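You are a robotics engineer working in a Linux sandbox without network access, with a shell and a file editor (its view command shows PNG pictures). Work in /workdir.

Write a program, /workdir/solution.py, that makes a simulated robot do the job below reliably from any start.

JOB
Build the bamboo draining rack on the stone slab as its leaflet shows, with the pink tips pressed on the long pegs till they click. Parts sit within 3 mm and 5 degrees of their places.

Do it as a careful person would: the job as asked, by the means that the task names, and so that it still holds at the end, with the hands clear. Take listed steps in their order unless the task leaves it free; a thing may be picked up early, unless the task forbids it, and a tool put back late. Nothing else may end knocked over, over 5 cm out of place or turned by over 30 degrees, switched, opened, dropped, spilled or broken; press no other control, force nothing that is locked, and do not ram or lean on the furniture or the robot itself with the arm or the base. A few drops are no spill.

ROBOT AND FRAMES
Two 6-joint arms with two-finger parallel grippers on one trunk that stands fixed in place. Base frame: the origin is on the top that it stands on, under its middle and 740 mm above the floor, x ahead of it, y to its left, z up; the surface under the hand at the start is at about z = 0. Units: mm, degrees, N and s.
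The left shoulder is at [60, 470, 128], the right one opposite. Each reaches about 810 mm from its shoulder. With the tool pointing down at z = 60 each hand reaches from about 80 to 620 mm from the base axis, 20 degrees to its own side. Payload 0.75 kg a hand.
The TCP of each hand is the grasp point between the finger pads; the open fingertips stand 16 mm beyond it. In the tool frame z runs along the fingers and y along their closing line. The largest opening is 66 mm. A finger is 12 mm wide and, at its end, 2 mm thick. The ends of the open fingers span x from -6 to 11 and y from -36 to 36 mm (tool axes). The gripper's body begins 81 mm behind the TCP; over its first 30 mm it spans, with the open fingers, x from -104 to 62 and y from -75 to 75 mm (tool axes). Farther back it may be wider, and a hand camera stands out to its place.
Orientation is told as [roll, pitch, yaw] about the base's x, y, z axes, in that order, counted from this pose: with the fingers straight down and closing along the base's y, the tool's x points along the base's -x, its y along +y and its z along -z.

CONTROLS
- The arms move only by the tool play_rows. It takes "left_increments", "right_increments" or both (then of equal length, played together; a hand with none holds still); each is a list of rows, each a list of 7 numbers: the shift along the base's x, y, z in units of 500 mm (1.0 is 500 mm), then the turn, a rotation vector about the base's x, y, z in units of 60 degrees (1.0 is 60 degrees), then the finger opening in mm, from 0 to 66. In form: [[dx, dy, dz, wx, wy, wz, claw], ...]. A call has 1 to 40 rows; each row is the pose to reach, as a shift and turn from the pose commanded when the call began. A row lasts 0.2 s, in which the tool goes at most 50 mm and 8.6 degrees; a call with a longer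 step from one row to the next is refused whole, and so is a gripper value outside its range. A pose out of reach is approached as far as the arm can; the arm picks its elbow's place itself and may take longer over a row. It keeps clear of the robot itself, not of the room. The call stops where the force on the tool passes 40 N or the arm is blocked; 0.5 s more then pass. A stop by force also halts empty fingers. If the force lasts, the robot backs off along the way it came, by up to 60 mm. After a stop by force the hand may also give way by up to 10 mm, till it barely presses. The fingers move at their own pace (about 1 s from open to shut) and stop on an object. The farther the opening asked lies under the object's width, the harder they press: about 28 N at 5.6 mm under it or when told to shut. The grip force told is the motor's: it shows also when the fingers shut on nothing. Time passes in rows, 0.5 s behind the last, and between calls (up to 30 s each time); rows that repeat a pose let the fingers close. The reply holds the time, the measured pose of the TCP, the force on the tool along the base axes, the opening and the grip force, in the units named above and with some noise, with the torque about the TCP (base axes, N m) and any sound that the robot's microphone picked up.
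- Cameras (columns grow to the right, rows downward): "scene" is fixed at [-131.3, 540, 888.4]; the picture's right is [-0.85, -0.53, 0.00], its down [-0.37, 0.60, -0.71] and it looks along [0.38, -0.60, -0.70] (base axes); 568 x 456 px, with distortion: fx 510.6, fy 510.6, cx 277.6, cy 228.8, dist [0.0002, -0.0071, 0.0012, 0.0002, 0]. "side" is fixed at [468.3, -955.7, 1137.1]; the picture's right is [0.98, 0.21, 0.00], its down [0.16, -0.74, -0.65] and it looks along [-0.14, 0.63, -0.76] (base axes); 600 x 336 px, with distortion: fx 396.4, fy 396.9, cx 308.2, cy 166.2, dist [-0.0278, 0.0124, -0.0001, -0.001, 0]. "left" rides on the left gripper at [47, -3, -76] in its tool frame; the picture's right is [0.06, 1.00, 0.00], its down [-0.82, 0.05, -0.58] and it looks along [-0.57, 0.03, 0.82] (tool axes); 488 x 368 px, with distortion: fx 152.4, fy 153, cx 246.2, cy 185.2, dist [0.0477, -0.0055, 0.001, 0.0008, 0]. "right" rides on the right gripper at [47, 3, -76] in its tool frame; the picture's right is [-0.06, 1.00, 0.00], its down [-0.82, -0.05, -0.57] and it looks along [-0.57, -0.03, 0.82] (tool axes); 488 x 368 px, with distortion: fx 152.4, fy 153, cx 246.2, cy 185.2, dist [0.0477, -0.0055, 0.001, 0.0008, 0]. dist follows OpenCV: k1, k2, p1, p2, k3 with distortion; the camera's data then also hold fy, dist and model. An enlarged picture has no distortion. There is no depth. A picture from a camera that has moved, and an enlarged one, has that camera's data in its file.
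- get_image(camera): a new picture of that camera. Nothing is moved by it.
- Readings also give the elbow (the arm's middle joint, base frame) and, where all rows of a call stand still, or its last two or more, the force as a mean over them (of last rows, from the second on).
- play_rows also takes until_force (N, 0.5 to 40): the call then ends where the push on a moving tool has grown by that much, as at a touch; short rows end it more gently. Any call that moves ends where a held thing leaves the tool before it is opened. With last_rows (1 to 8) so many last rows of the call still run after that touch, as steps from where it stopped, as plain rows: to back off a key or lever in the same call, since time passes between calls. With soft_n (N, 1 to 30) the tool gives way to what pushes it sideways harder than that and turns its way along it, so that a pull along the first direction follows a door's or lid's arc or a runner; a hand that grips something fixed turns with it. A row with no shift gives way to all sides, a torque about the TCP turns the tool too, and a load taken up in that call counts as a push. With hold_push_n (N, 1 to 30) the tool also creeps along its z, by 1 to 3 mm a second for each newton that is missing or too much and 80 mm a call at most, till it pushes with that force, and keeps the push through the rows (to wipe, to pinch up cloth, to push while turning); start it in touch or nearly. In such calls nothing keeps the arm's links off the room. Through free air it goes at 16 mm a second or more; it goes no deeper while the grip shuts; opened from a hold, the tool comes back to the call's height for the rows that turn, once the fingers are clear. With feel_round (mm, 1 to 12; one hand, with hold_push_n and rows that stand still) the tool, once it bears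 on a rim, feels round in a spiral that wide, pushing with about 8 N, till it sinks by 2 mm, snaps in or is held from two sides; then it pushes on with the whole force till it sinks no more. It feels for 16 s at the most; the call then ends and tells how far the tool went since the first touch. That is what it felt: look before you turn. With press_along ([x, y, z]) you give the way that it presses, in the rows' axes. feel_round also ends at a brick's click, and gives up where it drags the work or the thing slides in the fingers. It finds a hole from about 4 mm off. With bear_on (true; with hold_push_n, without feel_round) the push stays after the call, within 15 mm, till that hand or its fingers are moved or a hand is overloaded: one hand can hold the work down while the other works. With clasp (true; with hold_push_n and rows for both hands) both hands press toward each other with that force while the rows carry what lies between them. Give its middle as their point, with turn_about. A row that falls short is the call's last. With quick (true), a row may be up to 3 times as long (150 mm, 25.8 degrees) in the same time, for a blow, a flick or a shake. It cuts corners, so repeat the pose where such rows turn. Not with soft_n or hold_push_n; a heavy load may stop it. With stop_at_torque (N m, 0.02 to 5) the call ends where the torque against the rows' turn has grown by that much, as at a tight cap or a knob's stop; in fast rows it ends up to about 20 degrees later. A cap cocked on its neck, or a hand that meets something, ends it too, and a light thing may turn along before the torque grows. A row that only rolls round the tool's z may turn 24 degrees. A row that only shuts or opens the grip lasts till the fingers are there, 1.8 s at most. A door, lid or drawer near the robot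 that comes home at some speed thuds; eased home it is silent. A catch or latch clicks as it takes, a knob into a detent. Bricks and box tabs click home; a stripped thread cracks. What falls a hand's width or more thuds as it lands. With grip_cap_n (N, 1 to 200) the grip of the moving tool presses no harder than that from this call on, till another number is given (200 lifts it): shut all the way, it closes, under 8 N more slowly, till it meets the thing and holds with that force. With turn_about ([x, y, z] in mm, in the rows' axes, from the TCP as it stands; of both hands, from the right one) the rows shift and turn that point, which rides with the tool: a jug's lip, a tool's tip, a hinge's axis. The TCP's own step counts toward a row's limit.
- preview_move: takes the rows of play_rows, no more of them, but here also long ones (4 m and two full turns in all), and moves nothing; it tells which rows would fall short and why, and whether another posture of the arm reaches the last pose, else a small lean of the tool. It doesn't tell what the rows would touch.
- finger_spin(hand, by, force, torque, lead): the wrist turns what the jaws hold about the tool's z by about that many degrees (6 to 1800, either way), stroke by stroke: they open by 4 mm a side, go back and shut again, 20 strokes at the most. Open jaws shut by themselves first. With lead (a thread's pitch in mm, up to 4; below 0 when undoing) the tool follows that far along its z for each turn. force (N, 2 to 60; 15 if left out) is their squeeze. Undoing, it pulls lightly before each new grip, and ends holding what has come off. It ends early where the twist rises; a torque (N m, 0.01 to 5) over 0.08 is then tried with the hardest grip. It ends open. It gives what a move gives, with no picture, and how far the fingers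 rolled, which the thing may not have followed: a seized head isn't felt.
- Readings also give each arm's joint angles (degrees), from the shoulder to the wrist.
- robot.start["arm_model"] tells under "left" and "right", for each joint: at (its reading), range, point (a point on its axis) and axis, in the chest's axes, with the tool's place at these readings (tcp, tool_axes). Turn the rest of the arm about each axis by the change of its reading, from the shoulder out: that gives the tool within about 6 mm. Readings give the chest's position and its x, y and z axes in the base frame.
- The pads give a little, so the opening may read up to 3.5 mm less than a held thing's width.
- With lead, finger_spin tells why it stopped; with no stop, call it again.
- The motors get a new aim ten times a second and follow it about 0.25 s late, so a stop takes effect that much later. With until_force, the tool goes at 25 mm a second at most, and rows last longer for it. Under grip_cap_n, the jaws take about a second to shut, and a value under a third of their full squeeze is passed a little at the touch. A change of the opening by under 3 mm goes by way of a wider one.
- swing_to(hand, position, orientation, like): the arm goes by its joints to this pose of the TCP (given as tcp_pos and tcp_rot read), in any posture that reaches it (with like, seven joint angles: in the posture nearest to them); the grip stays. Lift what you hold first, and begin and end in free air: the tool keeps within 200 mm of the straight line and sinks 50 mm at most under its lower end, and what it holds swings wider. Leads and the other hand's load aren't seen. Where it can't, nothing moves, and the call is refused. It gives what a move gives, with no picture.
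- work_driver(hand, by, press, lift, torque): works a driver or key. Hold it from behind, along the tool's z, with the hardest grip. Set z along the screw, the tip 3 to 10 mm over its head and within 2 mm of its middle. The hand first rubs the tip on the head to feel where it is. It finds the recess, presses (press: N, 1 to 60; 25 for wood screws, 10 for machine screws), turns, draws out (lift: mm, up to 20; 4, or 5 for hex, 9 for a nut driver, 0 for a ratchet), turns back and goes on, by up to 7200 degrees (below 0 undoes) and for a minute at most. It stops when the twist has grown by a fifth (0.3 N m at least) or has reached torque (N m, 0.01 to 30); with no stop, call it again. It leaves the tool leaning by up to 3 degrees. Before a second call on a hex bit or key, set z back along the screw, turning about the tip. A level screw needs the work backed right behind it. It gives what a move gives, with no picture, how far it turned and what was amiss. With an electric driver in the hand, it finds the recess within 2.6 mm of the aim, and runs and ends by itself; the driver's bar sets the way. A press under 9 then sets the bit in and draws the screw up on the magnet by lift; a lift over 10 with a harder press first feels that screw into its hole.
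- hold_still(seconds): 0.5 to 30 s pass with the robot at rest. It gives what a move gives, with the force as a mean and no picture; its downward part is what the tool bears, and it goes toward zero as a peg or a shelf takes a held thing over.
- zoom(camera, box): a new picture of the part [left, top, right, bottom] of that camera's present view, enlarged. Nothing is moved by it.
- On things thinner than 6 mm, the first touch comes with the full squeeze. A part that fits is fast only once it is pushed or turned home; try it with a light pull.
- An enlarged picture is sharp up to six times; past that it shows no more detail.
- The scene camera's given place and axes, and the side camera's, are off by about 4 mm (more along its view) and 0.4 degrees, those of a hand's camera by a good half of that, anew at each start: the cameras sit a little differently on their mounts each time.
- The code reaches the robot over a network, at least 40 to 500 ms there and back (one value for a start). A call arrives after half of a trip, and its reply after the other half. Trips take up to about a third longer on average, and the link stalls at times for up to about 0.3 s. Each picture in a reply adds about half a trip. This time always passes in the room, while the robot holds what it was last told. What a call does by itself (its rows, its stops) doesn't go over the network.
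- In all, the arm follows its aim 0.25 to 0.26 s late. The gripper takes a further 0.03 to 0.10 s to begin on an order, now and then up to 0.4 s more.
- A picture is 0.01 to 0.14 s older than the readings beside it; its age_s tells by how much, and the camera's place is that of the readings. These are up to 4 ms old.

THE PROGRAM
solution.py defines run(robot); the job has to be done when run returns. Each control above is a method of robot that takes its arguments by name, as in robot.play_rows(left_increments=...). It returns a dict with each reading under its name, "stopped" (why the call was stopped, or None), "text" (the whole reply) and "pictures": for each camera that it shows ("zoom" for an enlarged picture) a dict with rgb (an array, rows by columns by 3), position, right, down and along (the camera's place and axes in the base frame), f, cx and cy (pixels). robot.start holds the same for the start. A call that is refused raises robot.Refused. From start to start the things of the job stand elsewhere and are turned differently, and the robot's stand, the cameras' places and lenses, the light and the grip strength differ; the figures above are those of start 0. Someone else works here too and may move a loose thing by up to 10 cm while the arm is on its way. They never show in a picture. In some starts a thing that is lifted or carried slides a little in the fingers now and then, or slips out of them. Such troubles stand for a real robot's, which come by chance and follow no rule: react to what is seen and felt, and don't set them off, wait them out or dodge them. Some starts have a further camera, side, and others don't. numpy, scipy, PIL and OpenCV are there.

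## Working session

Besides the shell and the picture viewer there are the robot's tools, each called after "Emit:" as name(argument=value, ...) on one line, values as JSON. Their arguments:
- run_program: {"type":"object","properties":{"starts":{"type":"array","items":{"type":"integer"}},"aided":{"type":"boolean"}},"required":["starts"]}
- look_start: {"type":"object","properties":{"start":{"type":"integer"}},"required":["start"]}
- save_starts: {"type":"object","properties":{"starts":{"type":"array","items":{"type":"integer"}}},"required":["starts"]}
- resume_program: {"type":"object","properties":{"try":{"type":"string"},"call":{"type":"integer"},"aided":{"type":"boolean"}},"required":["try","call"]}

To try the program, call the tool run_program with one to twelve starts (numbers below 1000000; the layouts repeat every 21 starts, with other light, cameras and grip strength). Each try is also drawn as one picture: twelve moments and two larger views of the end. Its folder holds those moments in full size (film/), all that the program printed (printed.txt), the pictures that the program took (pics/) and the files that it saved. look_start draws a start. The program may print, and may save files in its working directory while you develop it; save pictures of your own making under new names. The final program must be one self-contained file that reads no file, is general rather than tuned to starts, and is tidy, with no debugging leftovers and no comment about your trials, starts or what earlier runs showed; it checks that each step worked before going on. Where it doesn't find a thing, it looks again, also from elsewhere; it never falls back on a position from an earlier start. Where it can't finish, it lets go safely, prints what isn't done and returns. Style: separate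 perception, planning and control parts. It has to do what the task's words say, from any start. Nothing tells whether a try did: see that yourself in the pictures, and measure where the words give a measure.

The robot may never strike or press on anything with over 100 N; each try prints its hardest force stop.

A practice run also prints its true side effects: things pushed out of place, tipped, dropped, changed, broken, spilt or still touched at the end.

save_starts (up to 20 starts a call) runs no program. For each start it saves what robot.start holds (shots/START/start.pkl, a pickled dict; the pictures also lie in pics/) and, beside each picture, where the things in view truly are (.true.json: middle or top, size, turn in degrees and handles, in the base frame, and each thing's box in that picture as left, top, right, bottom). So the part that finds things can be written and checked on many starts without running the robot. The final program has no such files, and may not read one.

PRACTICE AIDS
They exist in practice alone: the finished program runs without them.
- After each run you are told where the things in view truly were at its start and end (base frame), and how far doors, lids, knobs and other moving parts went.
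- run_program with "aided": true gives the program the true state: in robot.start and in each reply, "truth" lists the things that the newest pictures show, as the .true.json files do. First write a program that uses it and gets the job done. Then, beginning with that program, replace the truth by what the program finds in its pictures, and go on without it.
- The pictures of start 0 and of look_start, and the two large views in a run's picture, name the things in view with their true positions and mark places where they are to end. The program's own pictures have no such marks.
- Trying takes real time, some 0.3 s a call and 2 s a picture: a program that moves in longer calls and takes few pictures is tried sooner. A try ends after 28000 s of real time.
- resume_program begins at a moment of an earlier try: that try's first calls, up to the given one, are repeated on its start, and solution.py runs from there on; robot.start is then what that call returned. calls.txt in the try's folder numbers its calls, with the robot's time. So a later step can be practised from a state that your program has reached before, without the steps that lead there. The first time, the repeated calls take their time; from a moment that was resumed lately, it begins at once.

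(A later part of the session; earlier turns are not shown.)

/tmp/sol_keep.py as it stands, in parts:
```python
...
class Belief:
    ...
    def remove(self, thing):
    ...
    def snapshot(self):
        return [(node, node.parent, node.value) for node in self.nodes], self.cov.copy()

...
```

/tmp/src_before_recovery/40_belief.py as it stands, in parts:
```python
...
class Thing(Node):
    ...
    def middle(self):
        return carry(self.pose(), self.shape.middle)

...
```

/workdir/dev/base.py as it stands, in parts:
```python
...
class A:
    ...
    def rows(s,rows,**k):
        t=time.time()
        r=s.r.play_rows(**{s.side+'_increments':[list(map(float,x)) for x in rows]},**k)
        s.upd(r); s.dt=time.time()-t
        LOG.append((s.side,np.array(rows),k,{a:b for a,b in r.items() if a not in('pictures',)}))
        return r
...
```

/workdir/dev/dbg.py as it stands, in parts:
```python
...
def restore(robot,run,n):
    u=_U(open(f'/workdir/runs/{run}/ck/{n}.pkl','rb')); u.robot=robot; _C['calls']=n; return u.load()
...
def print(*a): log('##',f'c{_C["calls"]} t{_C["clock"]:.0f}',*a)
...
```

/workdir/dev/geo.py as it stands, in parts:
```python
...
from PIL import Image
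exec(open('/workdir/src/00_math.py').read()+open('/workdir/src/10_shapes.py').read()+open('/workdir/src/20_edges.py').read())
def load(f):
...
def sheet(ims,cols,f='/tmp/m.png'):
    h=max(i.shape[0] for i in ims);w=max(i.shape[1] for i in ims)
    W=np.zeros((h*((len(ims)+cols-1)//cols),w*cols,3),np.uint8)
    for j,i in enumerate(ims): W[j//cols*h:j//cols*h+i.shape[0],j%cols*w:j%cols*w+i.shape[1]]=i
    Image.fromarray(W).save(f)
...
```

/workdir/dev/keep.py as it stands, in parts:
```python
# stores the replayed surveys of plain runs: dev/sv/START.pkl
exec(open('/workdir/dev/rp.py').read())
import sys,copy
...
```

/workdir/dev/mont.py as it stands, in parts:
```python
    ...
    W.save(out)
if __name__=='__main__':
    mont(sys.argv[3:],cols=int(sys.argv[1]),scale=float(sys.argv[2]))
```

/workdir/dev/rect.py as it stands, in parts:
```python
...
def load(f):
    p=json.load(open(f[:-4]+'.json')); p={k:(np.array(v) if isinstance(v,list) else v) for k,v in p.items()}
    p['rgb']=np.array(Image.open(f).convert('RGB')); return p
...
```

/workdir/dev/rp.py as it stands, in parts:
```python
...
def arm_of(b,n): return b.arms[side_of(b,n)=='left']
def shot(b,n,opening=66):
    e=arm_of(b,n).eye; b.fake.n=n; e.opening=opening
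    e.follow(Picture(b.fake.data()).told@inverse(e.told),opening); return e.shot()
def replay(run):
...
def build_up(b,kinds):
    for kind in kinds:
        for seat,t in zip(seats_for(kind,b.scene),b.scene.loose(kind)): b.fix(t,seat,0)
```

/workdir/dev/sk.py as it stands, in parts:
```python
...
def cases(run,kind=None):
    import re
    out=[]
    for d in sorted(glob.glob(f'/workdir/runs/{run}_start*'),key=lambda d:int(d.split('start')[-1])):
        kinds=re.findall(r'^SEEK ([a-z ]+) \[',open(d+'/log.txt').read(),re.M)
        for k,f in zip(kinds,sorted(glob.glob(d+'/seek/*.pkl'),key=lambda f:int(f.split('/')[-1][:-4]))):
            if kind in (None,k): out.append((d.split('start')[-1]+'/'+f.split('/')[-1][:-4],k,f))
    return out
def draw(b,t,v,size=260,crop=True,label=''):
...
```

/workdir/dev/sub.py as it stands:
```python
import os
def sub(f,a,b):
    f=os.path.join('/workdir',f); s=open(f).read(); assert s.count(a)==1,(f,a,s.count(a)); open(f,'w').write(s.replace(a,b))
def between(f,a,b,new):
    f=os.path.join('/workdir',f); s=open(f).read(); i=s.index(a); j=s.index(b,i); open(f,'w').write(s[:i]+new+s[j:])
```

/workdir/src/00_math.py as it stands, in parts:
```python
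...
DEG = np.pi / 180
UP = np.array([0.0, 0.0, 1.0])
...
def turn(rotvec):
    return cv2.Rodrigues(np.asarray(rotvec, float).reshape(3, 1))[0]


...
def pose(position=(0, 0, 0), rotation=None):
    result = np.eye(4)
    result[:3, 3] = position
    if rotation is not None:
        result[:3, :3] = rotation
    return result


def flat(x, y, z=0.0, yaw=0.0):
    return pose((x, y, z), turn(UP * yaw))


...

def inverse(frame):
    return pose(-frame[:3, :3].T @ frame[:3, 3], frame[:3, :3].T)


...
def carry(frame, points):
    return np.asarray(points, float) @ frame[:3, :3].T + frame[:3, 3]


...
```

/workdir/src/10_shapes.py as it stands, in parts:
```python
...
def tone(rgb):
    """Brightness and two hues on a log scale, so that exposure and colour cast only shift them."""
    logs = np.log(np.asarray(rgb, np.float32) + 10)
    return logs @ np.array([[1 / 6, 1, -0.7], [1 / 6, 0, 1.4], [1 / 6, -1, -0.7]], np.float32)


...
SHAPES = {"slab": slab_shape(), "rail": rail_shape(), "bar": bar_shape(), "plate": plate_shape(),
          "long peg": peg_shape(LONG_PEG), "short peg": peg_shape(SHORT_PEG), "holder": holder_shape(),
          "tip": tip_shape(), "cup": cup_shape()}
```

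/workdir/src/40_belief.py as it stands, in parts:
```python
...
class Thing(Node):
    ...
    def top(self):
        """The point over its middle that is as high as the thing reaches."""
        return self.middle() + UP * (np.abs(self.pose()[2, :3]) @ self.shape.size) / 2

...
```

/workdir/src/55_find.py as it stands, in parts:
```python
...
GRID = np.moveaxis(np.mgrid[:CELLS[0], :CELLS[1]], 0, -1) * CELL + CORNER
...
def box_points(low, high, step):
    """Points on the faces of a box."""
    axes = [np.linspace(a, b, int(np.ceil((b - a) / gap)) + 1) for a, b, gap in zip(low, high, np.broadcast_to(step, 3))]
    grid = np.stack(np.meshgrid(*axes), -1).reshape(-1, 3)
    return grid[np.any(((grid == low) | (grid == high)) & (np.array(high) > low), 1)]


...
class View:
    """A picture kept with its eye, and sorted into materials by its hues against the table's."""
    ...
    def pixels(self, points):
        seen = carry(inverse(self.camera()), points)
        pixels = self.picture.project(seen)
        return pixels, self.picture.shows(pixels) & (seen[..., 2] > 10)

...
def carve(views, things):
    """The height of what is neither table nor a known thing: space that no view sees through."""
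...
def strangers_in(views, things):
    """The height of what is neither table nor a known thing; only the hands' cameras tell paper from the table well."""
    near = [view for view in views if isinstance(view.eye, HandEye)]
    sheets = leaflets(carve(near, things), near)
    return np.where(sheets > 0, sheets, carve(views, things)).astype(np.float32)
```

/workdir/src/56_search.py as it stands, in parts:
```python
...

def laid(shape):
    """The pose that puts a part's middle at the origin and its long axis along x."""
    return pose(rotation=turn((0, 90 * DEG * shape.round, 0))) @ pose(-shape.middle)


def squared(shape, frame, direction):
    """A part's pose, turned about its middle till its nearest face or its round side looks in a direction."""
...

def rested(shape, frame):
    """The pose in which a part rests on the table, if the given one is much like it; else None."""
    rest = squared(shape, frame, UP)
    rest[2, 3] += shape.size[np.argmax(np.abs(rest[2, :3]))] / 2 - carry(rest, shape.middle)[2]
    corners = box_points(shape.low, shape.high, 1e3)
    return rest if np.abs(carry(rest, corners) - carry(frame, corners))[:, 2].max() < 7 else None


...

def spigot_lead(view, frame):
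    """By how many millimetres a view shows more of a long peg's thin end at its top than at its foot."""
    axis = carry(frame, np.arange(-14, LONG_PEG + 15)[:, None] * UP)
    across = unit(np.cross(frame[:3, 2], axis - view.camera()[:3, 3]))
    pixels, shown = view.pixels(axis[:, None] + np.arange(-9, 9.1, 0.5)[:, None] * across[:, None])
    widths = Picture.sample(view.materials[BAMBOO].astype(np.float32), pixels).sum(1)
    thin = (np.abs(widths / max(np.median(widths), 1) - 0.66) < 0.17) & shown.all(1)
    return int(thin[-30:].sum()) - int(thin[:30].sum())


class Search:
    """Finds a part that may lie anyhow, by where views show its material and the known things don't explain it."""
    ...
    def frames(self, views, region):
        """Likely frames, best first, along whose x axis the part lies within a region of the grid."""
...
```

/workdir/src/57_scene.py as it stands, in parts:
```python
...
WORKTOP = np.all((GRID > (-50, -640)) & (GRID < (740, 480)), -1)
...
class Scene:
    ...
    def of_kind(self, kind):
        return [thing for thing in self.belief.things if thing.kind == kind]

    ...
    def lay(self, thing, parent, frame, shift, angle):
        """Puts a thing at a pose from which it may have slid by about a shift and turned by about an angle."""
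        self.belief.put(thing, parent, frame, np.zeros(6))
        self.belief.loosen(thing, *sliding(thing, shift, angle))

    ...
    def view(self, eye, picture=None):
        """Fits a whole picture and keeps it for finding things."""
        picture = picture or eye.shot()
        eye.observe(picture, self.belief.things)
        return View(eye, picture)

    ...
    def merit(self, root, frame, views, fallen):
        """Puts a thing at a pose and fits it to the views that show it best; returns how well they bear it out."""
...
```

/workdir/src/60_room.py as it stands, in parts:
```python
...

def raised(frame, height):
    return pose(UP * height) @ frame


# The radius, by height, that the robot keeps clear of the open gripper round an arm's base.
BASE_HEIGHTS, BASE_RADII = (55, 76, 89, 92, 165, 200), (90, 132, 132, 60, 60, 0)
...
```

View /tmp/m.png

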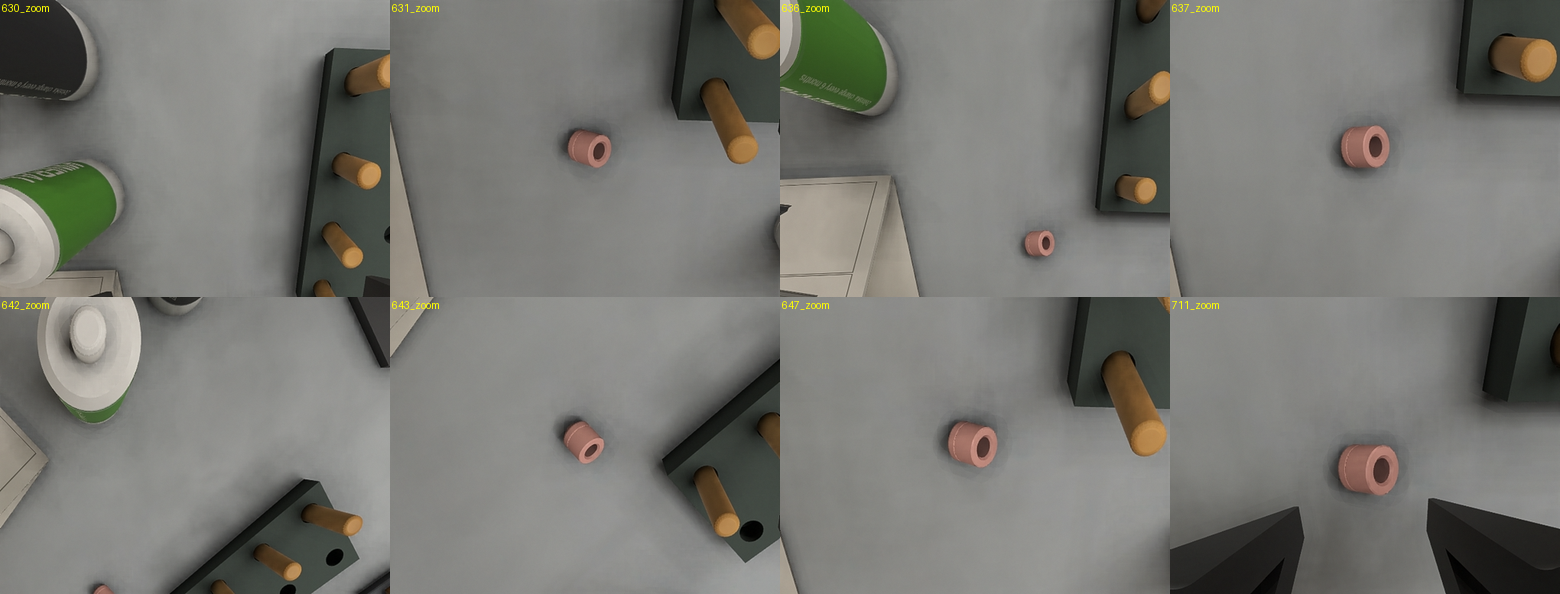

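```bash
cd /workdir; cat dev/x6.py dev/x7.py dev/drops.sh dev/dryfall.py; sed -n 618,628p runs/043_start103/calls.txt | cut -c1-330
```

```text
RESUME=None
STOP=0
class _Stop(BaseException): pass
def _maybe(b,*a):
    _C['n']=_C.get('n',0)+1
    if STOP and _C['n']>STOP: raise _Stop()
_wrap(Builder,'advance',_maybe)
_run,_Builder=run,Builder
def _builder(robot):
    b=_C['B']=restore(robot,*RESUME) if RESUME else _Builder(robot)
    if RESUME: Builder.survey=lambda s:None
    return b
def run(robot):
    robot=Count(robot); b=_builder(robot)
    try:
        try: b.survey(); b.build()
        except (Trouble,Stuck) as reason: _print('giving up:',reason); b.recover(f'giving up {reason}')
        b.finish()
    except _Stop: pass
    except Exception: log(traceback.format_exc()); _print(traceback.format_exc()[-100:])
    summary(b)

# drop harness
import zlib
CHANCE={'rail':.35,'bar':.5,'plate':.3,'long peg':.8,'tip':.8,'short peg':.8,'cup':.7}
_D={}
_travel=Builder.travel
def _dropping(self,arm,goal):
    if 'rng' not in _D:
        _D['rng']=rng=np.random.default_rng(zlib.crc32(self.eyes[0].wide.told.tobytes()))
        _D['plan']={k:int(rng.integers(STEPS[k])) for k,p in CHANCE.items() if rng.random()<p}; log('PLAN',_D['plan'])
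    t=arm.held
    if t is None or _D['plan'].get(t.kind)!=sum(x.built for x in self.scene.of_kind(t.kind)): return _travel(self,arm,goal)
    del _D['plan'][t.kind]
    ts=route(arm,self.planner.terrain(t),moving_points(arm),attainable(arm.chain,goal))
    n=max(3,int(len(ts)*_D['rng'].uniform(.25,.95)))
    cs=arm.commands_for([arm.joints_for(x) for x in ts[:n]])
    if len(cs)>30: arm.play([arm.joints_for(x) for x in ts[:n-4]]); cs=arm.commands_for([arm.joints_for(x) for x in ts[n-4:n]])
    rows=arm.rows_to(cs+cs[-1:]*2)
    for r in rows[-5:]: r[6]=min(66,arm.width()+14)
    arm.held=None
    with suppress(Trouble): arm.send(arm.robot.play_rows,cs[-1],**{arm.side+'_increments':rows})
    arm.anchor(arm.linkage.q); log('DROP',t.kind,f'c{_C["calls"]}',t.middle()); arm.held=t; arm.set_grip(0)
    raise Trouble('not dropped')
Builder.travel=_dropping
_frames=Search.frames
def _frames2(s,views,region):
    t=time.process_time(); r=_frames(s,views,region); _D['views']=views
    log('   frames',f'{time.process_time()-t:.1f}s',*[f'{f[:3,3].round()}{f[:3,0].round(1)}' for f in r[:3]]); return r
Search.frames=_frames2
_seek=Builder.seek
def _seek2(b,t):
    _D['views']=[]; was=t.pose(); c=_C['calls']
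    try: _seek(b,t)
    finally:
        import copy
        vs=[]
        for v in _D['views']:
            p=copy.copy(v.picture); p.maps={}; p.rgb=cv2.imencode('.png',p.rgb)[1].tobytes(); p.smooth=p.tones=None; vs.append((v.eye,p,v.stance,v.table))
        for e in [a.eye for a in b.arms]+b.eyes: e.wide.maps={}
        for arm in b.arms: arm.reply={k:v for k,v in arm.reply.items() if k!='pictures'}
        os.makedirs('seek',exist_ok=True)
        with open(f'seek/{c}.pkl','wb') as f: _P(f).dump((b,t,was,vs,_truths(t.kind)))
Builder.seek=_seek2
_step=Builder.step
def _step2(b,kind):
    try: _step(b,kind)
    except Stuck as e:
        log('STUCK',kind,e); _print('stuck',kind,e)
        if kind in('rail','bar') or any(a.held for a in b.arms): raise
        for t in b.belief.things: t.astray=False
Builder.step=_step2
#!/bin/bash
for d in /workdir/runs/$1_start*; do echo "-- ${d##*_}"; grep -a '^DROP\|^##\|FOUND\|^STUCK' $d/log.txt | grep -av 'slipped out' | sed 's/ \[(.*//; s/setback: //; s/## //; s/ t[0-9]* / /; s/the //g; s/\[ */[/g; s/  */ /g; s/\.[0-9][0-9]* / /g' | cut -c1-${2:-60} | tr '\n' '|' | cut -c1-${3:-900}; echo; done
import sys; args=sys.argv[1:]; sys.argv[1:]=[]
exec(open('/workdir/dev/dry.py').read())
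k=int(args[0]); rng=np.random.default_rng(k); kinds=[a.replace('_',' ') for a in args[1:]] or list(STEPS)
r=Fake(k); b=r.b=Builder(r); B=b.belief; things,H=layout(k); b.scene.strangers=H; r.tag=''
for kind,v,p in things: B.add(Thing(kind,v,None if p is None else B.things[p]),spread(1,1))
for kind in STEPS:
    seats=seats_for(kind,b.scene)
    for n,seat in enumerate(seats):
        t=b.scene.loose(kind)[0]
        if kind in kinds and n<2:
            terr=b.planner.terrain(t)
            while True:
                xy=rng.uniform((150,-400),(520,100)); fr=flat(*xy,0,rng.uniform(-3.14,3.14))
                roll=[90,180][n] if kind=='bar' else [90,270][n] if kind=='rail' else 0
                T=fr@pose(rotation=turn((roll*DEG,0,0)))@laid(t.shape); T=raised(T,-carry(T,box_points(t.shape.middle-t.shape.size/2,t.shape.middle+t.shape.size/2,1e3))[:,2].min())
                if terr.grown[3][cells_of(carry(T,outline_points(t.shape)))].max()<1: break
            b.scene.lay(t,None,T,1,1); t.awkward=True; out=[]; place.k=None; t0=time.time(); r.worst=[]
            for i in range(5):
                try: b.advance(kind,[s for s in seats if s.part is None])
                except Trouble as e: out.append(str(e)); break
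                if t.built: break
            print(kind,roll,xy.round(),round(yaw_of(fr)/DEG),' '.join(out),f'{time.time()-t0:.0f}s',r.worst[:3],flush=True)
            if not t.built: b.fix(t,[s for s in seats if s.part is None][0],0)
        else: b.fix(t,[s for s in seats if s.part is None][0],0)
618 1020.5 s get_image
619 1023.0 s play_rows
620 1023.9 s swing_to
621 1026.9 s play_rows
622 1027.0 s get_image
623 1029.5 s play_rows
624 1030.4 s swing_to
625 1030.5 s get_image
626 1032.8 s play_rows
627 1033.6 s swing_to
628 1033.8 s zoom
```

```bash
cd /workdir; cat dev/rp.py; grep -c "left the tool\|slipped" runs/0{35,39,43}_*/printed.txt | grep -v ":0"
```

```text
# offline replay of a plain run's saved pictures:  b=replay('035_start74');  p=shot(b,n,side,opening)
exec(open('/workdir/dev/sk.py').read())
class Fake:
    class Refused(Exception): pass
    def __init__(s,run):
        s.dir=f'/workdir/runs/{run}/pics/'; s.start=pickle.load(open(f'/workdir/shots/{run.split("start")[-1]}/start.pkl','rb')); s.n=None
        s.names={int(f[:-4].split('_')[0]):f[:-4].split('_')[1] for f in os.listdir(s.dir) if f.endswith('.png') and not f.startswith('000')}
    def data(s):
        base=s.dir+f'{s.n:03}_{s.names[s.n]}'; d=json.load(open(base+'.json')); d['rgb']=np.array(Image.open(base+'.png').convert('RGB')); return d
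    def get_image(s,camera): return {'pictures':{camera:s.data()}}
    def zoom(s,camera,box): return {'pictures':{'zoom':s.data()}}
def side_of(b,n):
    nm=b.fake.names
    ks=sorted(nm); i=ks.index(n)
    if nm[n]=='zoom' and i+1<len(ks) and ks[i+1]==n+1 and nm[ks[i+1]]!='zoom': return nm[ks[i+1]]
    while nm[ks[i]]=='zoom': i-=1
    return nm[ks[i]]
def arm_of(b,n): return b.arms[side_of(b,n)=='left']
def shot(b,n,opening=66):
    e=arm_of(b,n).eye; b.fake.n=n; e.opening=opening
    e.follow(Picture(b.fake.data()).told@inverse(e.told),opening); return e.shot()
def replay(run):
    f=Fake(run); b=Builder(f); b.fake=f; views=[]; ks=sorted(f.names)
    while len(views)<13:
        n=ks.pop(0); e=arm_of(b,n).eye
        if f.names[n]=='zoom': shot(b,n); e.calibrate()
        else: views.append(b.scene.view(e,shot(b,n))); b.scene.discover(LARGE,views[-1:])
    b.scene.review(views); views+=[b.scene.view(e,e.wide) for e in b.eyes]; b.scene.strangers=carve(views,b.belief.things); b.views=views
    b.scene.discover(SMALL,views)
    return b
def overlay(b,eye,picture,k=1.0,label=''):
    im=cv2.resize(picture.rgb,None,fx=k,fy=k,interpolation=cv2.INTER_CUBIC); e=b.belief.edges(picture,eye.node,b.belief.things)
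    off,st=e.search(4); met=np.any((st>0)&(np.abs(off)<.4+2.2*e.noise[:,None]),1)
    for px,ok in zip(e.pixels,met): cv2.circle(im,tuple((((px+.5)*k-.5)*16).astype(int)),16,(0,255,0) if ok else (255,0,0),-1,cv2.LINE_AA,4)
    cv2.putText(im,label,(4,im.shape[0]-8),0,.6,(255,255,0)); return im
def tw(T): return to_twist(T)/spread(1,1)
def build_up(b,kinds):
    for kind in kinds:
        for seat,t in zip(seats_for(kind,b.scene),b.scene.loose(kind)): b.fix(t,seat,0)
runs/035_start74/printed.txt:1
runs/035_start77/printed.txt:1
runs/035_start78/printed.txt:1
runs/039_start86/printed.txt:4
runs/039_start87/printed.txt:1
runs/039_start89/printed.txt:1
runs/043_start101/printed.txt:2
runs/043_start103/printed.txt:3
runs/043_start95/printed.txt:1
runs/043_start96/printed.txt:1
runs/043_start98/printed.txt:1
```

```bash
cd /workdir; ls runs/*/seek 2>/dev/null | grep -c pkl; grep -a -c '^SEEK tip' runs/*/log.txt | grep -v ':0'; sed -n 120,259p src/40_belief.py
```

```text
89
runs/030_start0/log.txt:1
runs/030_start3/log.txt:1
runs/030_start4/log.txt:1
runs/030_start5/log.txt:1
runs/030_start6/log.txt:1
runs/030_start7/log.txt:1
runs/034_start63/log.txt:2
runs/034_start65/log.txt:1
runs/034_start69/log.txt:1
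runs/034_start70/log.txt:2
runs/034_start72/log.txt:1
runs/034_start73/log.txt:5
runs/038_start3/log.txt:1
runs/038_start74/log.txt:1
runs/042_start89/log.txt:5
        node.value = from_twist(share * to_twist(node.value))
        self.cov[node.span, :] *= share
        self.cov[:, node.span] *= share
        self.loosen(node, np.sqrt(1 - share ** 2) * sigma)

    def put(self, node, parent, value, sigma, about=None):
        """Gives a node a new parent and pose, and forgets what was known of the old one."""
        node.parent, node.value = parent, value
        self.cov[node.span, :] = self.cov[:, node.span] = 0
        self.loosen(node, sigma, about)

    def snapshot(self):
        return [(node, node.parent, node.value) for node in self.nodes], self.cov.copy()

    def restore(self, snapshot):
        for node, parent, value in snapshot[0]:
            node.parent, node.value = parent, value
        self.cov = snapshot[1].copy()

    def shift(self, snapshot, change):
        for node, _, value in snapshot[0]:
            node.value = node.shifted(value, change[node.span])

    def measure(self, rows, misses, sigma):
        """A linear measurement: rows times the change of the state should equal the misses."""
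        gain = self.cov @ rows.T @ np.linalg.inv(rows @ self.cov @ rows.T + np.diag(np.square(sigma)))
        self.shift(self.snapshot(), gain @ misses)
        self.cov = self.cov - gain @ rows @ self.cov

    def tie(self, thing, camera, shift, angle):
        """Notes that a thing lies about where the camera is believed to see it, wherever the camera truly is."""
        where = thing.pose()[:3, 3]
        motion = adjoint(pose(-where)) @ (thing.jacobian(len(self.cov)) - camera.jacobian(len(self.cov)))
        across = np.linalg.svd((where - camera.pose()[:3, 3])[None])[2][1:]
        self.measure(np.vstack([across @ motion[:3], motion[5]]), np.zeros(3), (shift, shift, angle * DEG))

    def edges(self, picture, camera, wanted):
        placed = [(thing.shape, thing.pose()) for thing in self.things]
        indices = [self.things.index(thing) for thing in wanted]
        edges = Edges(picture, camera.pose(), placed, indices)
        slot = np.zeros(len(placed), int)
        slot[indices] = np.arange(len(indices))
        edges.slot = slot[edges.owner]
        return edges

    def relative(self, camera, wanted, edges):
        """Rows for the things' motions against the camera, and the pixels' motions by those."""
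        count = len(self.cov)
        links = np.vstack([thing.jacobian(count) for thing in wanted]) - np.tile(camera.jacobian(count), (len(wanted), 1))
        motion = np.zeros((len(edges), 2, len(wanted), 6))
        motion[np.arange(len(edges)), :, edges.slot] = edges.motion()
        return links, motion.reshape(len(edges), 2, -1)

    def coarse(self, edges, links, motion):
        """Searches the likely range of the state for the change that lays the edges on the picture's."""
        rows = self.random.permutation(len(edges))[:260]
        moves = motion[rows].reshape(2 * len(rows), -1) @ links
        gain = self.cov @ moves.T
        power, modes = np.linalg.eigh(moves @ gain)
        reach = np.sqrt(np.maximum(power[::-1][:8], 1e-9) / len(rows))
        count = max(1, np.count_nonzero(reach > 1.2))
        modes, reach = modes[:, ::-1][:, :count], reach[:count]
        moves = (modes * reach * np.sqrt(len(rows))).astype(np.float32)
        normal = edges.normal[rows]
        weight = 1 / (0.15 + np.mean((normal @ normal.T) ** 8, 1))
        trials = self.random.normal(size=(int(np.clip(12 * reach[0] * reach[min(1, count - 1)], 200, 1500)), count)) * 1.3
        trials[0] = 0
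        widths = np.geomspace(max(reach[0] / 3, 2), 1.2, 6)
        for width in widths:
            pixels = edges.pixels[rows].astype(np.float32) + (trials.astype(np.float32) @ moves.T).reshape(len(trials), -1, 2)
            score = edges.nearness(rows, pixels, width) @ weight / weight.sum() - 0.004 * np.sum(trials ** 2, 1)
            best = trials[np.argsort(-score)[:20]]
            jitter = self.random.normal(size=(260, count)) * np.minimum(0.7 * width / reach, 0.7)
            trials = np.vstack([best, np.repeat(best, 13, 0) + jitter * self.random.uniform(0.3, 1.3, (260, 1))])
        edges.picture.maps.clear()
        return gain @ (modes @ (best[0] / (reach * np.sqrt(len(rows)))))

    def fit(self, picture, camera, wanted):
        """Corrects the state by one picture; returns the last edges and which of them were met."""
        prior, change, window = self.snapshot(), np.zeros(len(self.cov)), None
        for stage in range(4):
            edges = self.edges(picture, camera, wanted)
            if len(edges) < 6:
                self.restore(prior)
                return edges, np.zeros(len(edges), bool)
            links, motion = self.relative(camera, wanted, edges)
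            rows = np.einsum("ni,nij->nj", edges.normal, motion)
            gain = self.cov @ links.T
            inner = links @ gain
            doubt = np.sqrt(np.abs(np.sum(rows @ inner * rows, 1)))
            if stage == 0 and np.percentile(doubt, 80) > 2.5:
                change = self.coarse(edges, links, motion)
                self.shift(prior, change)
                continue
            window = 4.0 if window is None else 1.5
            offsets, strengths = edges.search(3 * window)
            base = rows @ (links @ change)
            moved, index = np.zeros(len(edges)), np.arange(len(edges))
            for step in range(4):
                gate = np.hypot(np.minimum(doubt, window * 0.55 ** step), 1.8 * edges.noise)
                merit = strengths / (1 + ((offsets - moved[:, None]) / gate[:, None]) ** 2) ** 2
                pick = merit.argmax(1)
                miss = offsets[index, pick]
                weight = merit[index, pick] / 0.8 * edges.share / (edges.noise ** 2 + 0.1 * gate ** 2)
                information = rows.T @ (rows * weight[:, None])
                solver = np.linalg.inv(np.eye(len(inner)) + information @ inner)
                change = gain @ (solver @ (rows.T @ (weight * (miss + base))))
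                moved = rows @ (links @ change) - base
            self.shift(prior, change)
            if window < 2 and np.percentile(np.abs(moved), 90) < 0.8:
                break
        self.cov = self.cov - gain @ solver @ information @ gain.T
        self.cov = (self.cov + self.cov.T) / 2
        met = np.any((strengths > 0) & (np.abs(offsets - moved[:, None]) < 0.4 + 2.2 * edges.noise[:, None]), 1)
        return edges, met

    @staticmethod
    def support(edges, met, slot):
        """The share of a thing's edges that were met, in the worst direction of the picture."""
        own = edges.slot == slot
        normal, met = edges.normal[own] * np.sqrt(edges.trust[own, None]), met[own]
        whole = normal.T @ normal + 2 * np.eye(2)
        part = normal[met].T @ normal[met] + 2 * np.average(met, weights=edges.trust[own]) * np.eye(2)
        return float(np.min(np.linalg.eigvals(np.linalg.solve(whole, part)).real))

    def observe(self, picture, camera, wanted):
        """Fits a picture, leaving out things that aren't where believed; returns each one's support."""
        prior, result = self.snapshot(), {}
        while wanted:
            edges, met = self.fit(picture, camera, wanted)
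            counts = np.bincount(edges.slot, minlength=len(wanted))
            found = {thing: self.support(edges, met, i) for i, thing in enumerate(wanted) if counts[i] >= 8}
            result.update(found)
            amiss = [thing for thing, value in found.items() if value < FAINT]
            if found and not amiss:
                break
            self.restore(prior)
            wanted = [thing for thing in found if thing not in amiss]
        return result
```

```bash
cd /workdir; cat dev/dbg.py; cat dev/dry.py | head -70
```

```text
import pickle,os,time,traceback,io
np.set_printoptions(precision=2,suppress=True,linewidth=170)
_LOG=open('log.txt','w',buffering=1); _N=[0]; _C={'calls':0,'clock':0,'truth':None,'B':None}
def log(*a): _LOG.write(" ".join(map(str,a))+"\n")
def tw(T): return to_twist(T)/spread(1,1)
def truth_of(things):
    out=[];pegs=[]
    for t in things:
        n=t['name'];c=t['centre'];y=t['yaw']*DEG
        kind={'drip slab':'slab','notched rail':'rail','cross bar':'bar','cup plate':'plate','chopstick cup':'cup','peg tip':'tip'}.get(n,n)
        if kind not in SHAPES: continue
        if kind in('bar','plate'): y+=np.pi/2
        out.append([kind,flat(c[0],c[1],t['foot_top_z'][0],y)])
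        if 'peg' in kind: pegs.append((c[0],c[1],y))
    if len(pegs)==8:
        m=np.mean(pegs,0); out.append(['holder',flat(m[0],m[1],0,m[2]+np.pi/2)])
    return out
_STD=('clock','left','right','chest')
class Count:
    def __init__(s,r): s.r=r; s.start=r.start; s.Refused=r.Refused
    def __getattr__(s,n):
        def f(**k):
            r=getattr(s.r,n)(**k); _C['calls']+=1; _C['clock']=r.get('clock',_C['clock'])
            if r.get('truth') and n!='play_rows': _C['truth']=r['truth']
            if n=='preview_move': _C['pv']=[v for k,v in r.items() if 'short' in k]
            if n in('play_rows','swing_to'):
                extra=[l for l in r['text'].split('\n') if l and (not l.startswith(_STD) or 'reach' in l or 'short' in l) and not l.startswith('stops so far')]
                if extra or r['stopped']: log('   !!',_C['calls'],r['stopped'],extra)
            return r
        return f
_obs=Eye.observe
def _observe(self,picture,things,*a,**k):
    if _C.get('quiet'): return _obs(self,picture,things)
    things=list(things); t=time.process_time(); r=_obs(self,picture,things,*a,**k); t=time.process_time()-t
    _N[0]=_C['calls']; k=1.3
    im=cv2.resize(picture.rgb,None,fx=k,fy=k,interpolation=cv2.INTER_CUBIC)
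    m=cv2.resize(picture.hidden,None,fx=k,fy=k,interpolation=cv2.INTER_NEAREST)>0
    im[m,2]=np.minimum(im[m,2].astype(int)+60,255)
    things=[x for x in things if x in self.belief.things]
    e=self.belief.edges(picture,self.node,things) if things else []
    if len(e):
        off,st=e.search(4); met=np.any((st>0)&(np.abs(off)<.4+2.2*e.noise[:,None]),1)
        for px,ok in zip(e.pixels,met): cv2.circle(im,tuple((((px+.5)*k-.5)*16).astype(int)),16,(0,255,0) if ok else (255,0,0),-1,cv2.LINE_AA,4)
    cv2.putText(im,str(_N[0]),(4,im.shape[0]-8),0,.6,(255,255,0))
    os.makedirs('ov',exist_ok=True); cv2.imwrite(f'ov/{_N[0]:03}.jpg',im[...,::-1])
    short={'long peg':'L','short peg':'S'}
    log(f'    look {_N[0]} {self.name[0]} f{picture.focal[0]:.0f} {t:.1f}s',' '.join(f'{short.get(x.kind,x.kind[:2])}{min(9,int(v*10))}' for x,v in r.items()))
    return r
Eye.observe=_observe
def _true_err(thing):
    if not _C['truth']: return ''
    c=carry(thing.pose(),thing.shape.middle); best=None
    for t in _C['truth']:
        if {'drip slab':'slab','notched rail':'rail','cross bar':'bar','cup plate':'plate','chopstick cup':'cup','peg tip':'tip'}.get(t['name'],t['name'])==thing.kind:
            d=np.array(t['centre'][:2])-c[:2]
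            if best is None or np.hypot(*d)<np.hypot(*best[0]): best=(d,t['foot_top_z'])
    return '' if best is None else f'true-belief {best[0]} z{best[1]}'
def _state():
    b=_C['B']; arm=b.busy
    if arm is None: return ''
    s=f'w{arm.width():.1f} F{np.round(arm.reply.get(arm.side+"_mean force",arm.reply[arm.side+"_wrist_force"]))}'
    if arm.held and _C.get('seat'): s+=f' err{tw(inverse(_C["seat"].pose())@arm.held.pose())}'
    else: s+=f' off{(arm.tool()[:3,3]-arm.tool_at(arm.aim)[:3,3])}'
    return s
def _wrap(cls,name,before=None,after=None):
    raw=cls.__dict__[name]; static=isinstance(raw,staticmethod); f=raw.__func__ if static else raw
    def g(*a,**k):
        if before: before(*a,**k)
        r=f(*a,**k)
        if after: after(r,*a,**k)
        return r
    setattr(cls,name,staticmethod(g) if static else g)
def _mv(m): return f'{m.arm.side} {m.thing.kind} at {m.thing.pose()[:3,3].round()} cost {m.cost:.1f} tilt {np.arccos(-m.grasp[2,2])/DEG:.0f} yaw {yaw_of(m.thing.pose()@m.grasp@pose(rotation=TOOL_DOWN))/DEG:.0f} spin {m.spin/DEG:.0f}'
_wrap(Planner,'pick_grasp',lambda s,m:_C.update(move=m))
_wrap(Builder,'pick',lambda s,a,t,g:(_C.update(seat=None),log(f'PICK c{_C["calls"]} t{_C["clock"]:.0f}',_mv(_C['move']),f'aside {carry(inverse(g),t.shape.middle)[1]:.0f} at {carry(g,FINGERTIP).round()} tool {(t.pose()@g)[2,:3]}')),lambda r,s,a,t,g:log('  held',tw(t.value@g),_state()))
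_wrap(Builder,'line_up',lambda s,a,seat:(_C.update(seat=seat),log(' INSERT',seat.frame[:3,3],f'stretch {a.chain.stretch(a.tool()):.2f}',_state())))
_wrap(Builder,'insert',None,lambda r,s,a,seat:log('  inserted',r,_state(),'tool',(a.held.pose()-seat.pose())[:3,3]@a.tool()[:3,:3]))
_wrap(Builder,'examine',None,lambda r,s,p:log(' EXAMINED',p.middle(),p.pose()[:3,2],p.doubtful))
_wrap(Builder,'release',None,lambda r,*a:log('  released'))
_wrap(Builder,'set_down',lambda s,a,f:log(' SETDOWN',f.frame[:3,3],yaw_of(f.frame)/DEG))
_wrap(Builder,'lower',None,lambda r,arm,g,a,b,p:log(f'   lower {b}',_state()))
_wrap(Builder,'feel_round',None,lambda r,*a:log('   feel',_state()))
_wrap(Arm,'glide',None,lambda r,*a,**k:log('   glide',_state(),'dq',(a[0].aim-a[0].linkage.q)/DEG))
def _played(r,arm,j):
    if _C.get('pressing'): log('   press',_state(),(arm.aim-arm.linkage.q)/DEG)
_wrap(Arm,'play',None,_played)
_wrap(Builder,'press',lambda *a:_C.update(pressing=1),lambda *a:_C.update(pressing=0))
_put=Belief.put
def _put2(self,node,parent,value,*a,**k):
    if parent is not None and node.parent is parent and isinstance(parent,Thing): log('  RESULT',node.kind,tw(inverse(value)@node.value),_true_err(node))
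    _put(self,node,parent,value,*a,**k)
Belief.put=_put2
class _P(pickle.Pickler):
    def persistent_id(s,o):
        if isinstance(o,Count): return ('robot',0)
        if isinstance(o,np.ndarray) and o.ndim==3 and o.size>3e5: return ('none',0)
        if isinstance(o,Shape): return ('shape',[k for k,v in SHAPES.items() if v is o][0])
        if isinstance(o,type) and globals().get(o.__name__) is o: return ('cls',o.__name__)
class _U(pickle.Unpickler):
    def persistent_load(s,p): return {'none':lambda:None,'robot':lambda:s.robot,'shape':lambda:SHAPES[p[1]],'cls':lambda:globals()[p[1]]}[p[0]]()
def checkpoint(b,*a):
    os.makedirs('ck',exist_ok=True)
    for e in [a.eye for a in b.arms]+b.eyes: e.wide.maps={}
    for arm in b.arms: arm.reply={k:v for k,v in arm.reply.items() if k!='pictures'}
    with open(f'ck/{_C["calls"]}.pkl','wb') as f: _P(f).dump(b)
    log(f'== checkpoint {_C["calls"]} {a[0]}')
def restore(robot,run,n):
    u=_U(open(f'/workdir/runs/{run}/ck/{n}.pkl','rb')); u.robot=robot; _C['calls']=n; return u.load()
_wrap(Builder,'advance',checkpoint)
_wrap(Scene,'merit',lambda *a:_C.update(quiet=1),lambda r,s,root,f,v,fl:_C.update(quiet=0) or log('   merit',root.kind,root.middle(),root.pose()[2,:3] if fl else '',r))
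_wrap(Builder,'seek',lambda s,t:log('SEEK',t.kind,t.pose()[:3,3],_truths(t.kind)),lambda r,s,t:log(' FOUND',t.middle(),t.pose()[2,:3],_truths(t.kind)))
def _surveyed(r,b):
    log('SURVEYED missing',b.scene.missing(COUNTS)); im=cv2.applyColorMap(np.clip(b.planner.terrain().grown[0],0,255).astype(np.uint8),cv2.COLORMAP_JET); cv2.imwrite('terrain.png',im[::-1,::-1])
_wrap(Builder,'survey',None,_surveyed)

_NAMES={'slab':'drip slab','rail':'notched rail','bar':'cross bar','plate':'cup plate','cup':'chopstick cup','tip':'peg tip','holder':'short peg'}
def _truths(kind): return [(t['centre'],t['yaw'],t['tilt']) for t in _C['truth'] or [] if t['name']==_NAMES.get(kind,kind)]
_print=print
def print(*a): log('##',f'c{_C["calls"]} t{_C["clock"]:.0f}',*a)
_wrap(Builder,'recover',lambda s,t:log('  recover',_state()))
_wrap(Arm,'reaches',None,lambda r,s,t:r or log('   BARRED',s.side,t[:3,3],_C.get('pv')))
_wrap(Builder,'sight_held',lambda s,a,*k:_C.update(was=a.held.value),lambda r,s,a,p,sl:log(f'   SIGHT{len(sl)} {a.held.kind} {r[0]:.2f} slid',tw(_C['was']@pose(inverse(_C['was'])[:3,3])@inverse(a.held.value@pose(inverse(_C['was'])[:3,3])))))
def summary(b): _print('open:',b.undone(),_C['calls'],round(_C['clock']))
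_sf=seats_for
def seats_for(kind,scene): return scene.__dict__.setdefault('seats',{}).setdefault(kind,_sf(kind,scene))
exec(open('/workdir/dev/lib.py').read())
def layout(k):
    f=f'/workdir/dev/cache/{k}.pkl'
    if not os.path.exists(f):
        Vs=[]; st={}
        def each(B,arm,pic):
            sc=st.setdefault('s',Scene(B,[])); v=sc.view(arm.eye,pic); Vs.append(v); sc.discover(LARGE,[v])
        B,arms,cal=replay(k,each); sc=st['s']; sc.review(Vs)
        for kind in SMALL:
            for fr in find(kind,Vs,WORKTOP)[:COUNTS[kind]]: B.add(Thing(kind,fr),spread([2,2,.01],.01))
        eyes=[Eye(arms['right'].robot,B,n) for n in ('scene','side') if n in arms['right'].robot.start['pictures']]
        H=carve(Vs+[sc.view(e,e.wide) for e in eyes],B.things)
        pickle.dump(([(t.kind,t.value,B.things.index(t.parent) if t.parent else None) for t in B.things],H),open(f,'wb'))
    return pickle.load(open(f,'rb'))
class Fake:
    class Refused(Exception): pass
    def __init__(s,k):
        s.start=pickle.load(open(f'/workdir/shots/{k}/start.pkl','rb')); s.cmd={a:reading(s.start,a) for a in('left','right')}; s.w={'left':66,'right':66}; s.rows=0; s.calls=0; s.worst=[]
    def reply(s):
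        r={'stopped':None,'text':''}; s.calls+=1
        for a in s.b.arms:
            q=a.chain.joints(s.cmd[a.side]); T=a.chain.tool(q+0.14*DEG*a.chain.weights(q))
            r.update({a.side+'_tcp_pos':T[:3,3],a.side+'_tcp_rot':Rotation.from_matrix(T[:3,:3]@TOOL_DOWN).as_euler('xyz',degrees=True),a.side+'_grip_width':s.w[a.side],a.side+'_joint angles':[0]*7,a.side+'_wrist_force':[0,0,0]})
            if a.held and a.held.kind=='tip': r['text']='snap'
        return r
    def play_rows(s,**k):
        (n,rows),=k.items(); side=n.split('_')[0]; c=s.cmd[side]; last=c; arm=[a for a in s.b.arms if a.side==side][0]; assert len(rows)<=40
        for r in rows:
            T=pose(c[:3,3]+np.array(r[:3])*500,turn(np.array(r[3:6])*60*DEG)@c[:3,:3]); d=to_twist(inverse(last)@T); last=T
            if np.linalg.norm(d[:3])>50 or np.linalg.norm(d[3:])>8.6*DEG: raise s.Refused(str(d))
            q=arm.chain.joints(T)
            if arm.chain.stretch(T)>.99 or arm.chain.margin(q)<0 or abs(q[4])<8*DEG or intrusion(arm.chain,T)>9: s.worst.append(f'{s.tag}:i{intrusion(arm.chain,T):.0f} s{arm.chain.stretch(T):.3f} m{arm.chain.margin(q)/DEG:.0f} w{q[4]/DEG:.0f}')
        s.cmd[side]=T; s.rows+=len(rows); s.w[side]=rows[-1][6] or s.width-1; return s.reply()
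    def swing_to(s,hand,position,orientation,like): s.cmd[hand]=reading({'a_tcp_pos':position,'a_tcp_rot':orientation},'a'); return s.reply()
    def preview_move(s,**k): assert len(list(k.values())[0])<=40; return {}
Scene.look=lambda s,eye,points=None:{t:.9 for t in s.belief.things}
Builder.examine=lambda s,p:None
Builder.sight_held=lambda s,a,p,sl:(.9,{t:.9 for t in s.belief.things})
_pick,_place,_route=Builder.pick,Builder.place,route
def pick(b,a,t,g):
    r.width=girth(t.shape,g); r.tag=t.kind; _pick(b,a,t,g)
    if abs(carry(inverse(g),t.shape.middle)[1])>1: out.append('[]')
def place(b,m):
    out.append(f'{m.thing.kind[0] if m.thing.kind!=place.k else ""}{":" if m.thing.kind!=place.k else ""}{m.arm.side[0]}{"~"*(m.seat.base is None)}{m.cost:.0f}t{np.arccos(-m.grasp[2,2])/DEG:.0f}'); place.k=m.thing.kind; _place(b,m)
def route(arm,terrain,points,goal):
    ts=_route(arm,terrain,points,goal); d=[terrain.depths(carry(t,points))[0] for t in ts]; top=max(t[2,3] for t in ts)
    bad=[x for x,t in zip(d,ts) if x>-3 and min(np.linalg.norm(t[:2,3]-e[:2,3]) for e in (ts[0],goal))>3]
    if bad: r.worst.append(f'{r.tag}:hit{max(bad):.0f}')
    return ts
Builder.pick,Builder.place=pick,place
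for k in map(int,sys.argv[1:]):
    r=Fake(k); b=r.b=Builder(r); B=b.belief; things,H=layout(k); b.scene.strangers=H; out=[]; place.k=None; t0=time.time()
    for kind,v,p in things: B.add(Thing(kind,v,None if p is None else B.things[p]),spread(1,1))
    b.build(); b.finish()
    print(k,' '.join(out),f'{time.time()-t0:.0f}s rows{r.rows} calls{r.calls}',r.worst[:4])
```

```bash
cd /workdir; cp -r src dev/src_043; cat > /tmp/s.py <<'E'
exec(open('/workdir/dev/sub.py').read())
sub('src/60_room.py','''def raised(frame, height):
    return pose(UP * height) @ frame


''','')
sub('src/00_math.py','def inverse(','''def raised(frame, height):
    return pose(UP * height) @ frame


def inverse(''')
sub('src/55_find.py','''    return np.where(sheets > 0, sheets, carve(views, things)).astype(np.float32)''','''    exposed = [view for view in views if view in near or view.table[0] < tone((240, 240, 240))[0]]
    return np.where(sheets > 0, sheets, carve(exposed, things)).astype(np.float32)''')
between('src/56_search.py','def rested(','def spigot_lead','''def grounded(shape, frame):
    """A part's pose, moved up or down till the part touches the table."""
    if shape.round:
        return raised(frame, -np.min(carry(frame, shape.rows[:, :3])[:, 2] - shape.fillet))
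    return raised(frame, np.abs(frame[2, :3]) @ shape.size / 2 - carry(frame, shape.middle)[2])


def leaned(shape, angle):
    """The pose in which a part touches the table, over the origin, when it leans by an angle (degrees)."""
    return grounded(shape, pose(rotation=turn((0, angle * DEG, 0))) @ pose(-shape.middle))


def rested(shape, frame):
    """The pose in which a part rests on the table, if the given one is much like it; else None."""
    rest = grounded(shape, frame if shape is SHAPES["tip"] else squared(shape, frame, UP))
    corners = box_points(shape.low, shape.high, 1e3)
    return rest if np.abs(carry(rest, corners) - carry(frame, corners))[:, 2].max() < 7 else None


def lookalikes(kind, frame):
    """The poses in which a part has much the same outline as when it lies along the x axis of a frame."""
    if kind == "tip":
        return [flat(*frame[:3, 3], yaw * DEG) @ pose(rotation=turn((0, lean * DEG, 0))) @ pose(-SHAPES[kind].middle)
                for lean in TIP_RESTS for yaw in range(0, 360, 30 if lean % 180 else 360)]
    turns = [turn(UP * yaw * DEG) @ turn((roll * DEG, 0, 0))
             for yaw in ((0, 180) if kind in ("rail", "long peg", "cup") else (0,))
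             for roll in ((0, 90, 180, 270) if kind in ("rail", "bar") else (0,))]
    return [frame @ pose(rotation=rotation) @ laid(SHAPES[kind]) for rotation in turns]


''')
sub('src/56_search.py','def laid(shape):','''# By how many degrees a tip leans when it rests on its mouth, on its side, on the bevel of its cap and on its top.
TIP_RESTS = (0, 90, 135, 180)


def laid(shape):''')
E
python3 /tmp/s.py
cat > /tmp/tp.py <<'E'
exec(open('/workdir/dev/rp.py').read())
def tipcases():
    for run in ('030','034','038','042'):
        for name,k,f in cases(run,'tip'):
            try: b,t,was,views,tr=load(f)
            except Exception as e: print(name,'load',repr(e)[:60]); continue
            if views: yield run[1:]+':'+name,b,t,views
    b=replay('043_start103'); build_up(b,['rail','bar','plate','long peg']); ts=b.scene.of_kind('tip'); t=ts[0]
    for o in ts[1:]: b.belief.remove(o)
    b.scene.lay(t,None,flat(0,-3000),1,1); views=[]
    for n,z in ((628,631),(634,637),(640,643)):
        e=arm_of(b,n).eye; views.append(b.scene.view(e,shot(b,n))); views.append(View(e,shot(b,z),views[-1].table))
    fr=Search(b.scene,t).frames(views,WORKTOP&(np.linalg.norm(GRID-(385,-460),axis=-1)<100))[0]; b.scene.lay(t,None,pose(fr[:3,3])@pose(-t.shape.middle),1,1)
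    yield '103',b,t,views
if __name__=='__main__':
  ims=[]
  for name,b,t,views in tipcases():
    mid=t.middle(); before=b.belief.snapshot(); res=[]; t0=time.process_time()
    for fr in lookalikes('tip',pose(mid)):
        m,s=b.scene.merit(t,fr,views,True); ax=t.pose()[:3,2]; res.append((m+.5*s,m,s,ax,b.belief.snapshot())); b.belief.restore(before)
    res.sort(key=lambda r:-r[0]); other=[r for r in res if r[3]@res[0][3]<.85][0]
    f=lambda r:f'{r[1]:.2f}/{r[2]:.2f} lean{np.arccos(r[3][2].clip(-1,1))/DEG:.0f} yaw{np.arctan2(r[3][1],r[3][0])/DEG:.0f}'
    b.belief.restore(res[0][4]); print(name,t.middle().round(),f(res[0]),'| next',f(other),f'{time.process_time()-t0:.1f}s')
    vs=sorted([v for v in views if v.pixels(mid[None])[1][0]],key=lambda v:-v.picture.focal[0])[:2]
    ims+=[draw(b,t,v,150,label=name) for v in vs]
  sheet(ims,10)
E
python3 /tmp/tp.py
```

```text
30:0/539 [ 431. -148.    9.] 0.76/0.92 lean90 yaw140 | next 0.39/0.78 lean90 yaw-39 3.0s
30:3/508 [ 497. -356.    9.] 0.99/0.88 lean0 yaw-4 | next 0.86/0.02 lean180 yaw6 2.4s
30:4/488 [ 188. -157.    9.] 0.95/0.80 lean90 yaw-120 | next 0.35/0.70 lean90 yaw59 3.0s
30:5/609 [ 343. -478.    9.] 0.93/0.88 lean180 yaw177 | next 0.94/-0.10 lean0 yaw-85 2.4s
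30:6/565 [177. -97.   9.] 0.97/0.86 lean0 yaw37 | next 0.38/0.73 lean90 yaw64 2.2s
34:63/456 [ 108. -358.    9.] 0.95/0.75 lean90 yaw100 | next 0.72/0.66 lean90 yaw-79 2.5s
34:63/583 [ 117. -359.    9.] 0.82/0.80 lean90 yaw92 | next 0.63/0.76 lean90 yaw-85 2.2s
34:65/594 [ 270. -494.    9.] 0.98/0.89 lean180 yaw146 | next 0.98/0.06 lean0 yaw-33 2.8s
34:70/518 [177. -85.   9.] 0.88/0.82 lean90 yaw-1 | next 0.57/0.63 lean90 yaw179 2.8s
34:70/550 [ 173. -238.    9.] 0.85/0.72 lean90 yaw101 | next 0.64/0.63 lean90 yaw-79 2.2s
34:72/438 [ 439. -217.    9.] 0.81/0.77 lean90 yaw139 | next 0.40/0.54 lean90 yaw-41 2.7s
34:73/459 [ 228. -241.   24.] 0.83/0.27 lean92 yaw131 | next 0.68/0.01 lean134 yaw130 3.4s
34:73/549 [ 230. -189.   23.] 0.84/0.44 lean87 yaw-88 | next 0.51/0.39 lean84 yaw91 3.5s
34:73/579 [ 232. -189.   24.] 0.91/0.28 lean88 yaw-90 | next 0.59/0.30 lean99 yaw90 3.0s
34:73/611 [ 168. -230.    9.] 0.88/0.80 lean90 yaw119 | next 0.60/0.69 lean90 yaw-61 2.6s
34:73/798 [ 202. -500.   10.] 0.00/0.24 lean135 yaw90 | next 0.00/0.13 lean135 yaw150 1.0s
103 [ 402. -462.   10.] 0.93/0.78 lean135 yaw-83 | next 0.46/0.36 lean90 yaw88 2.8s
```

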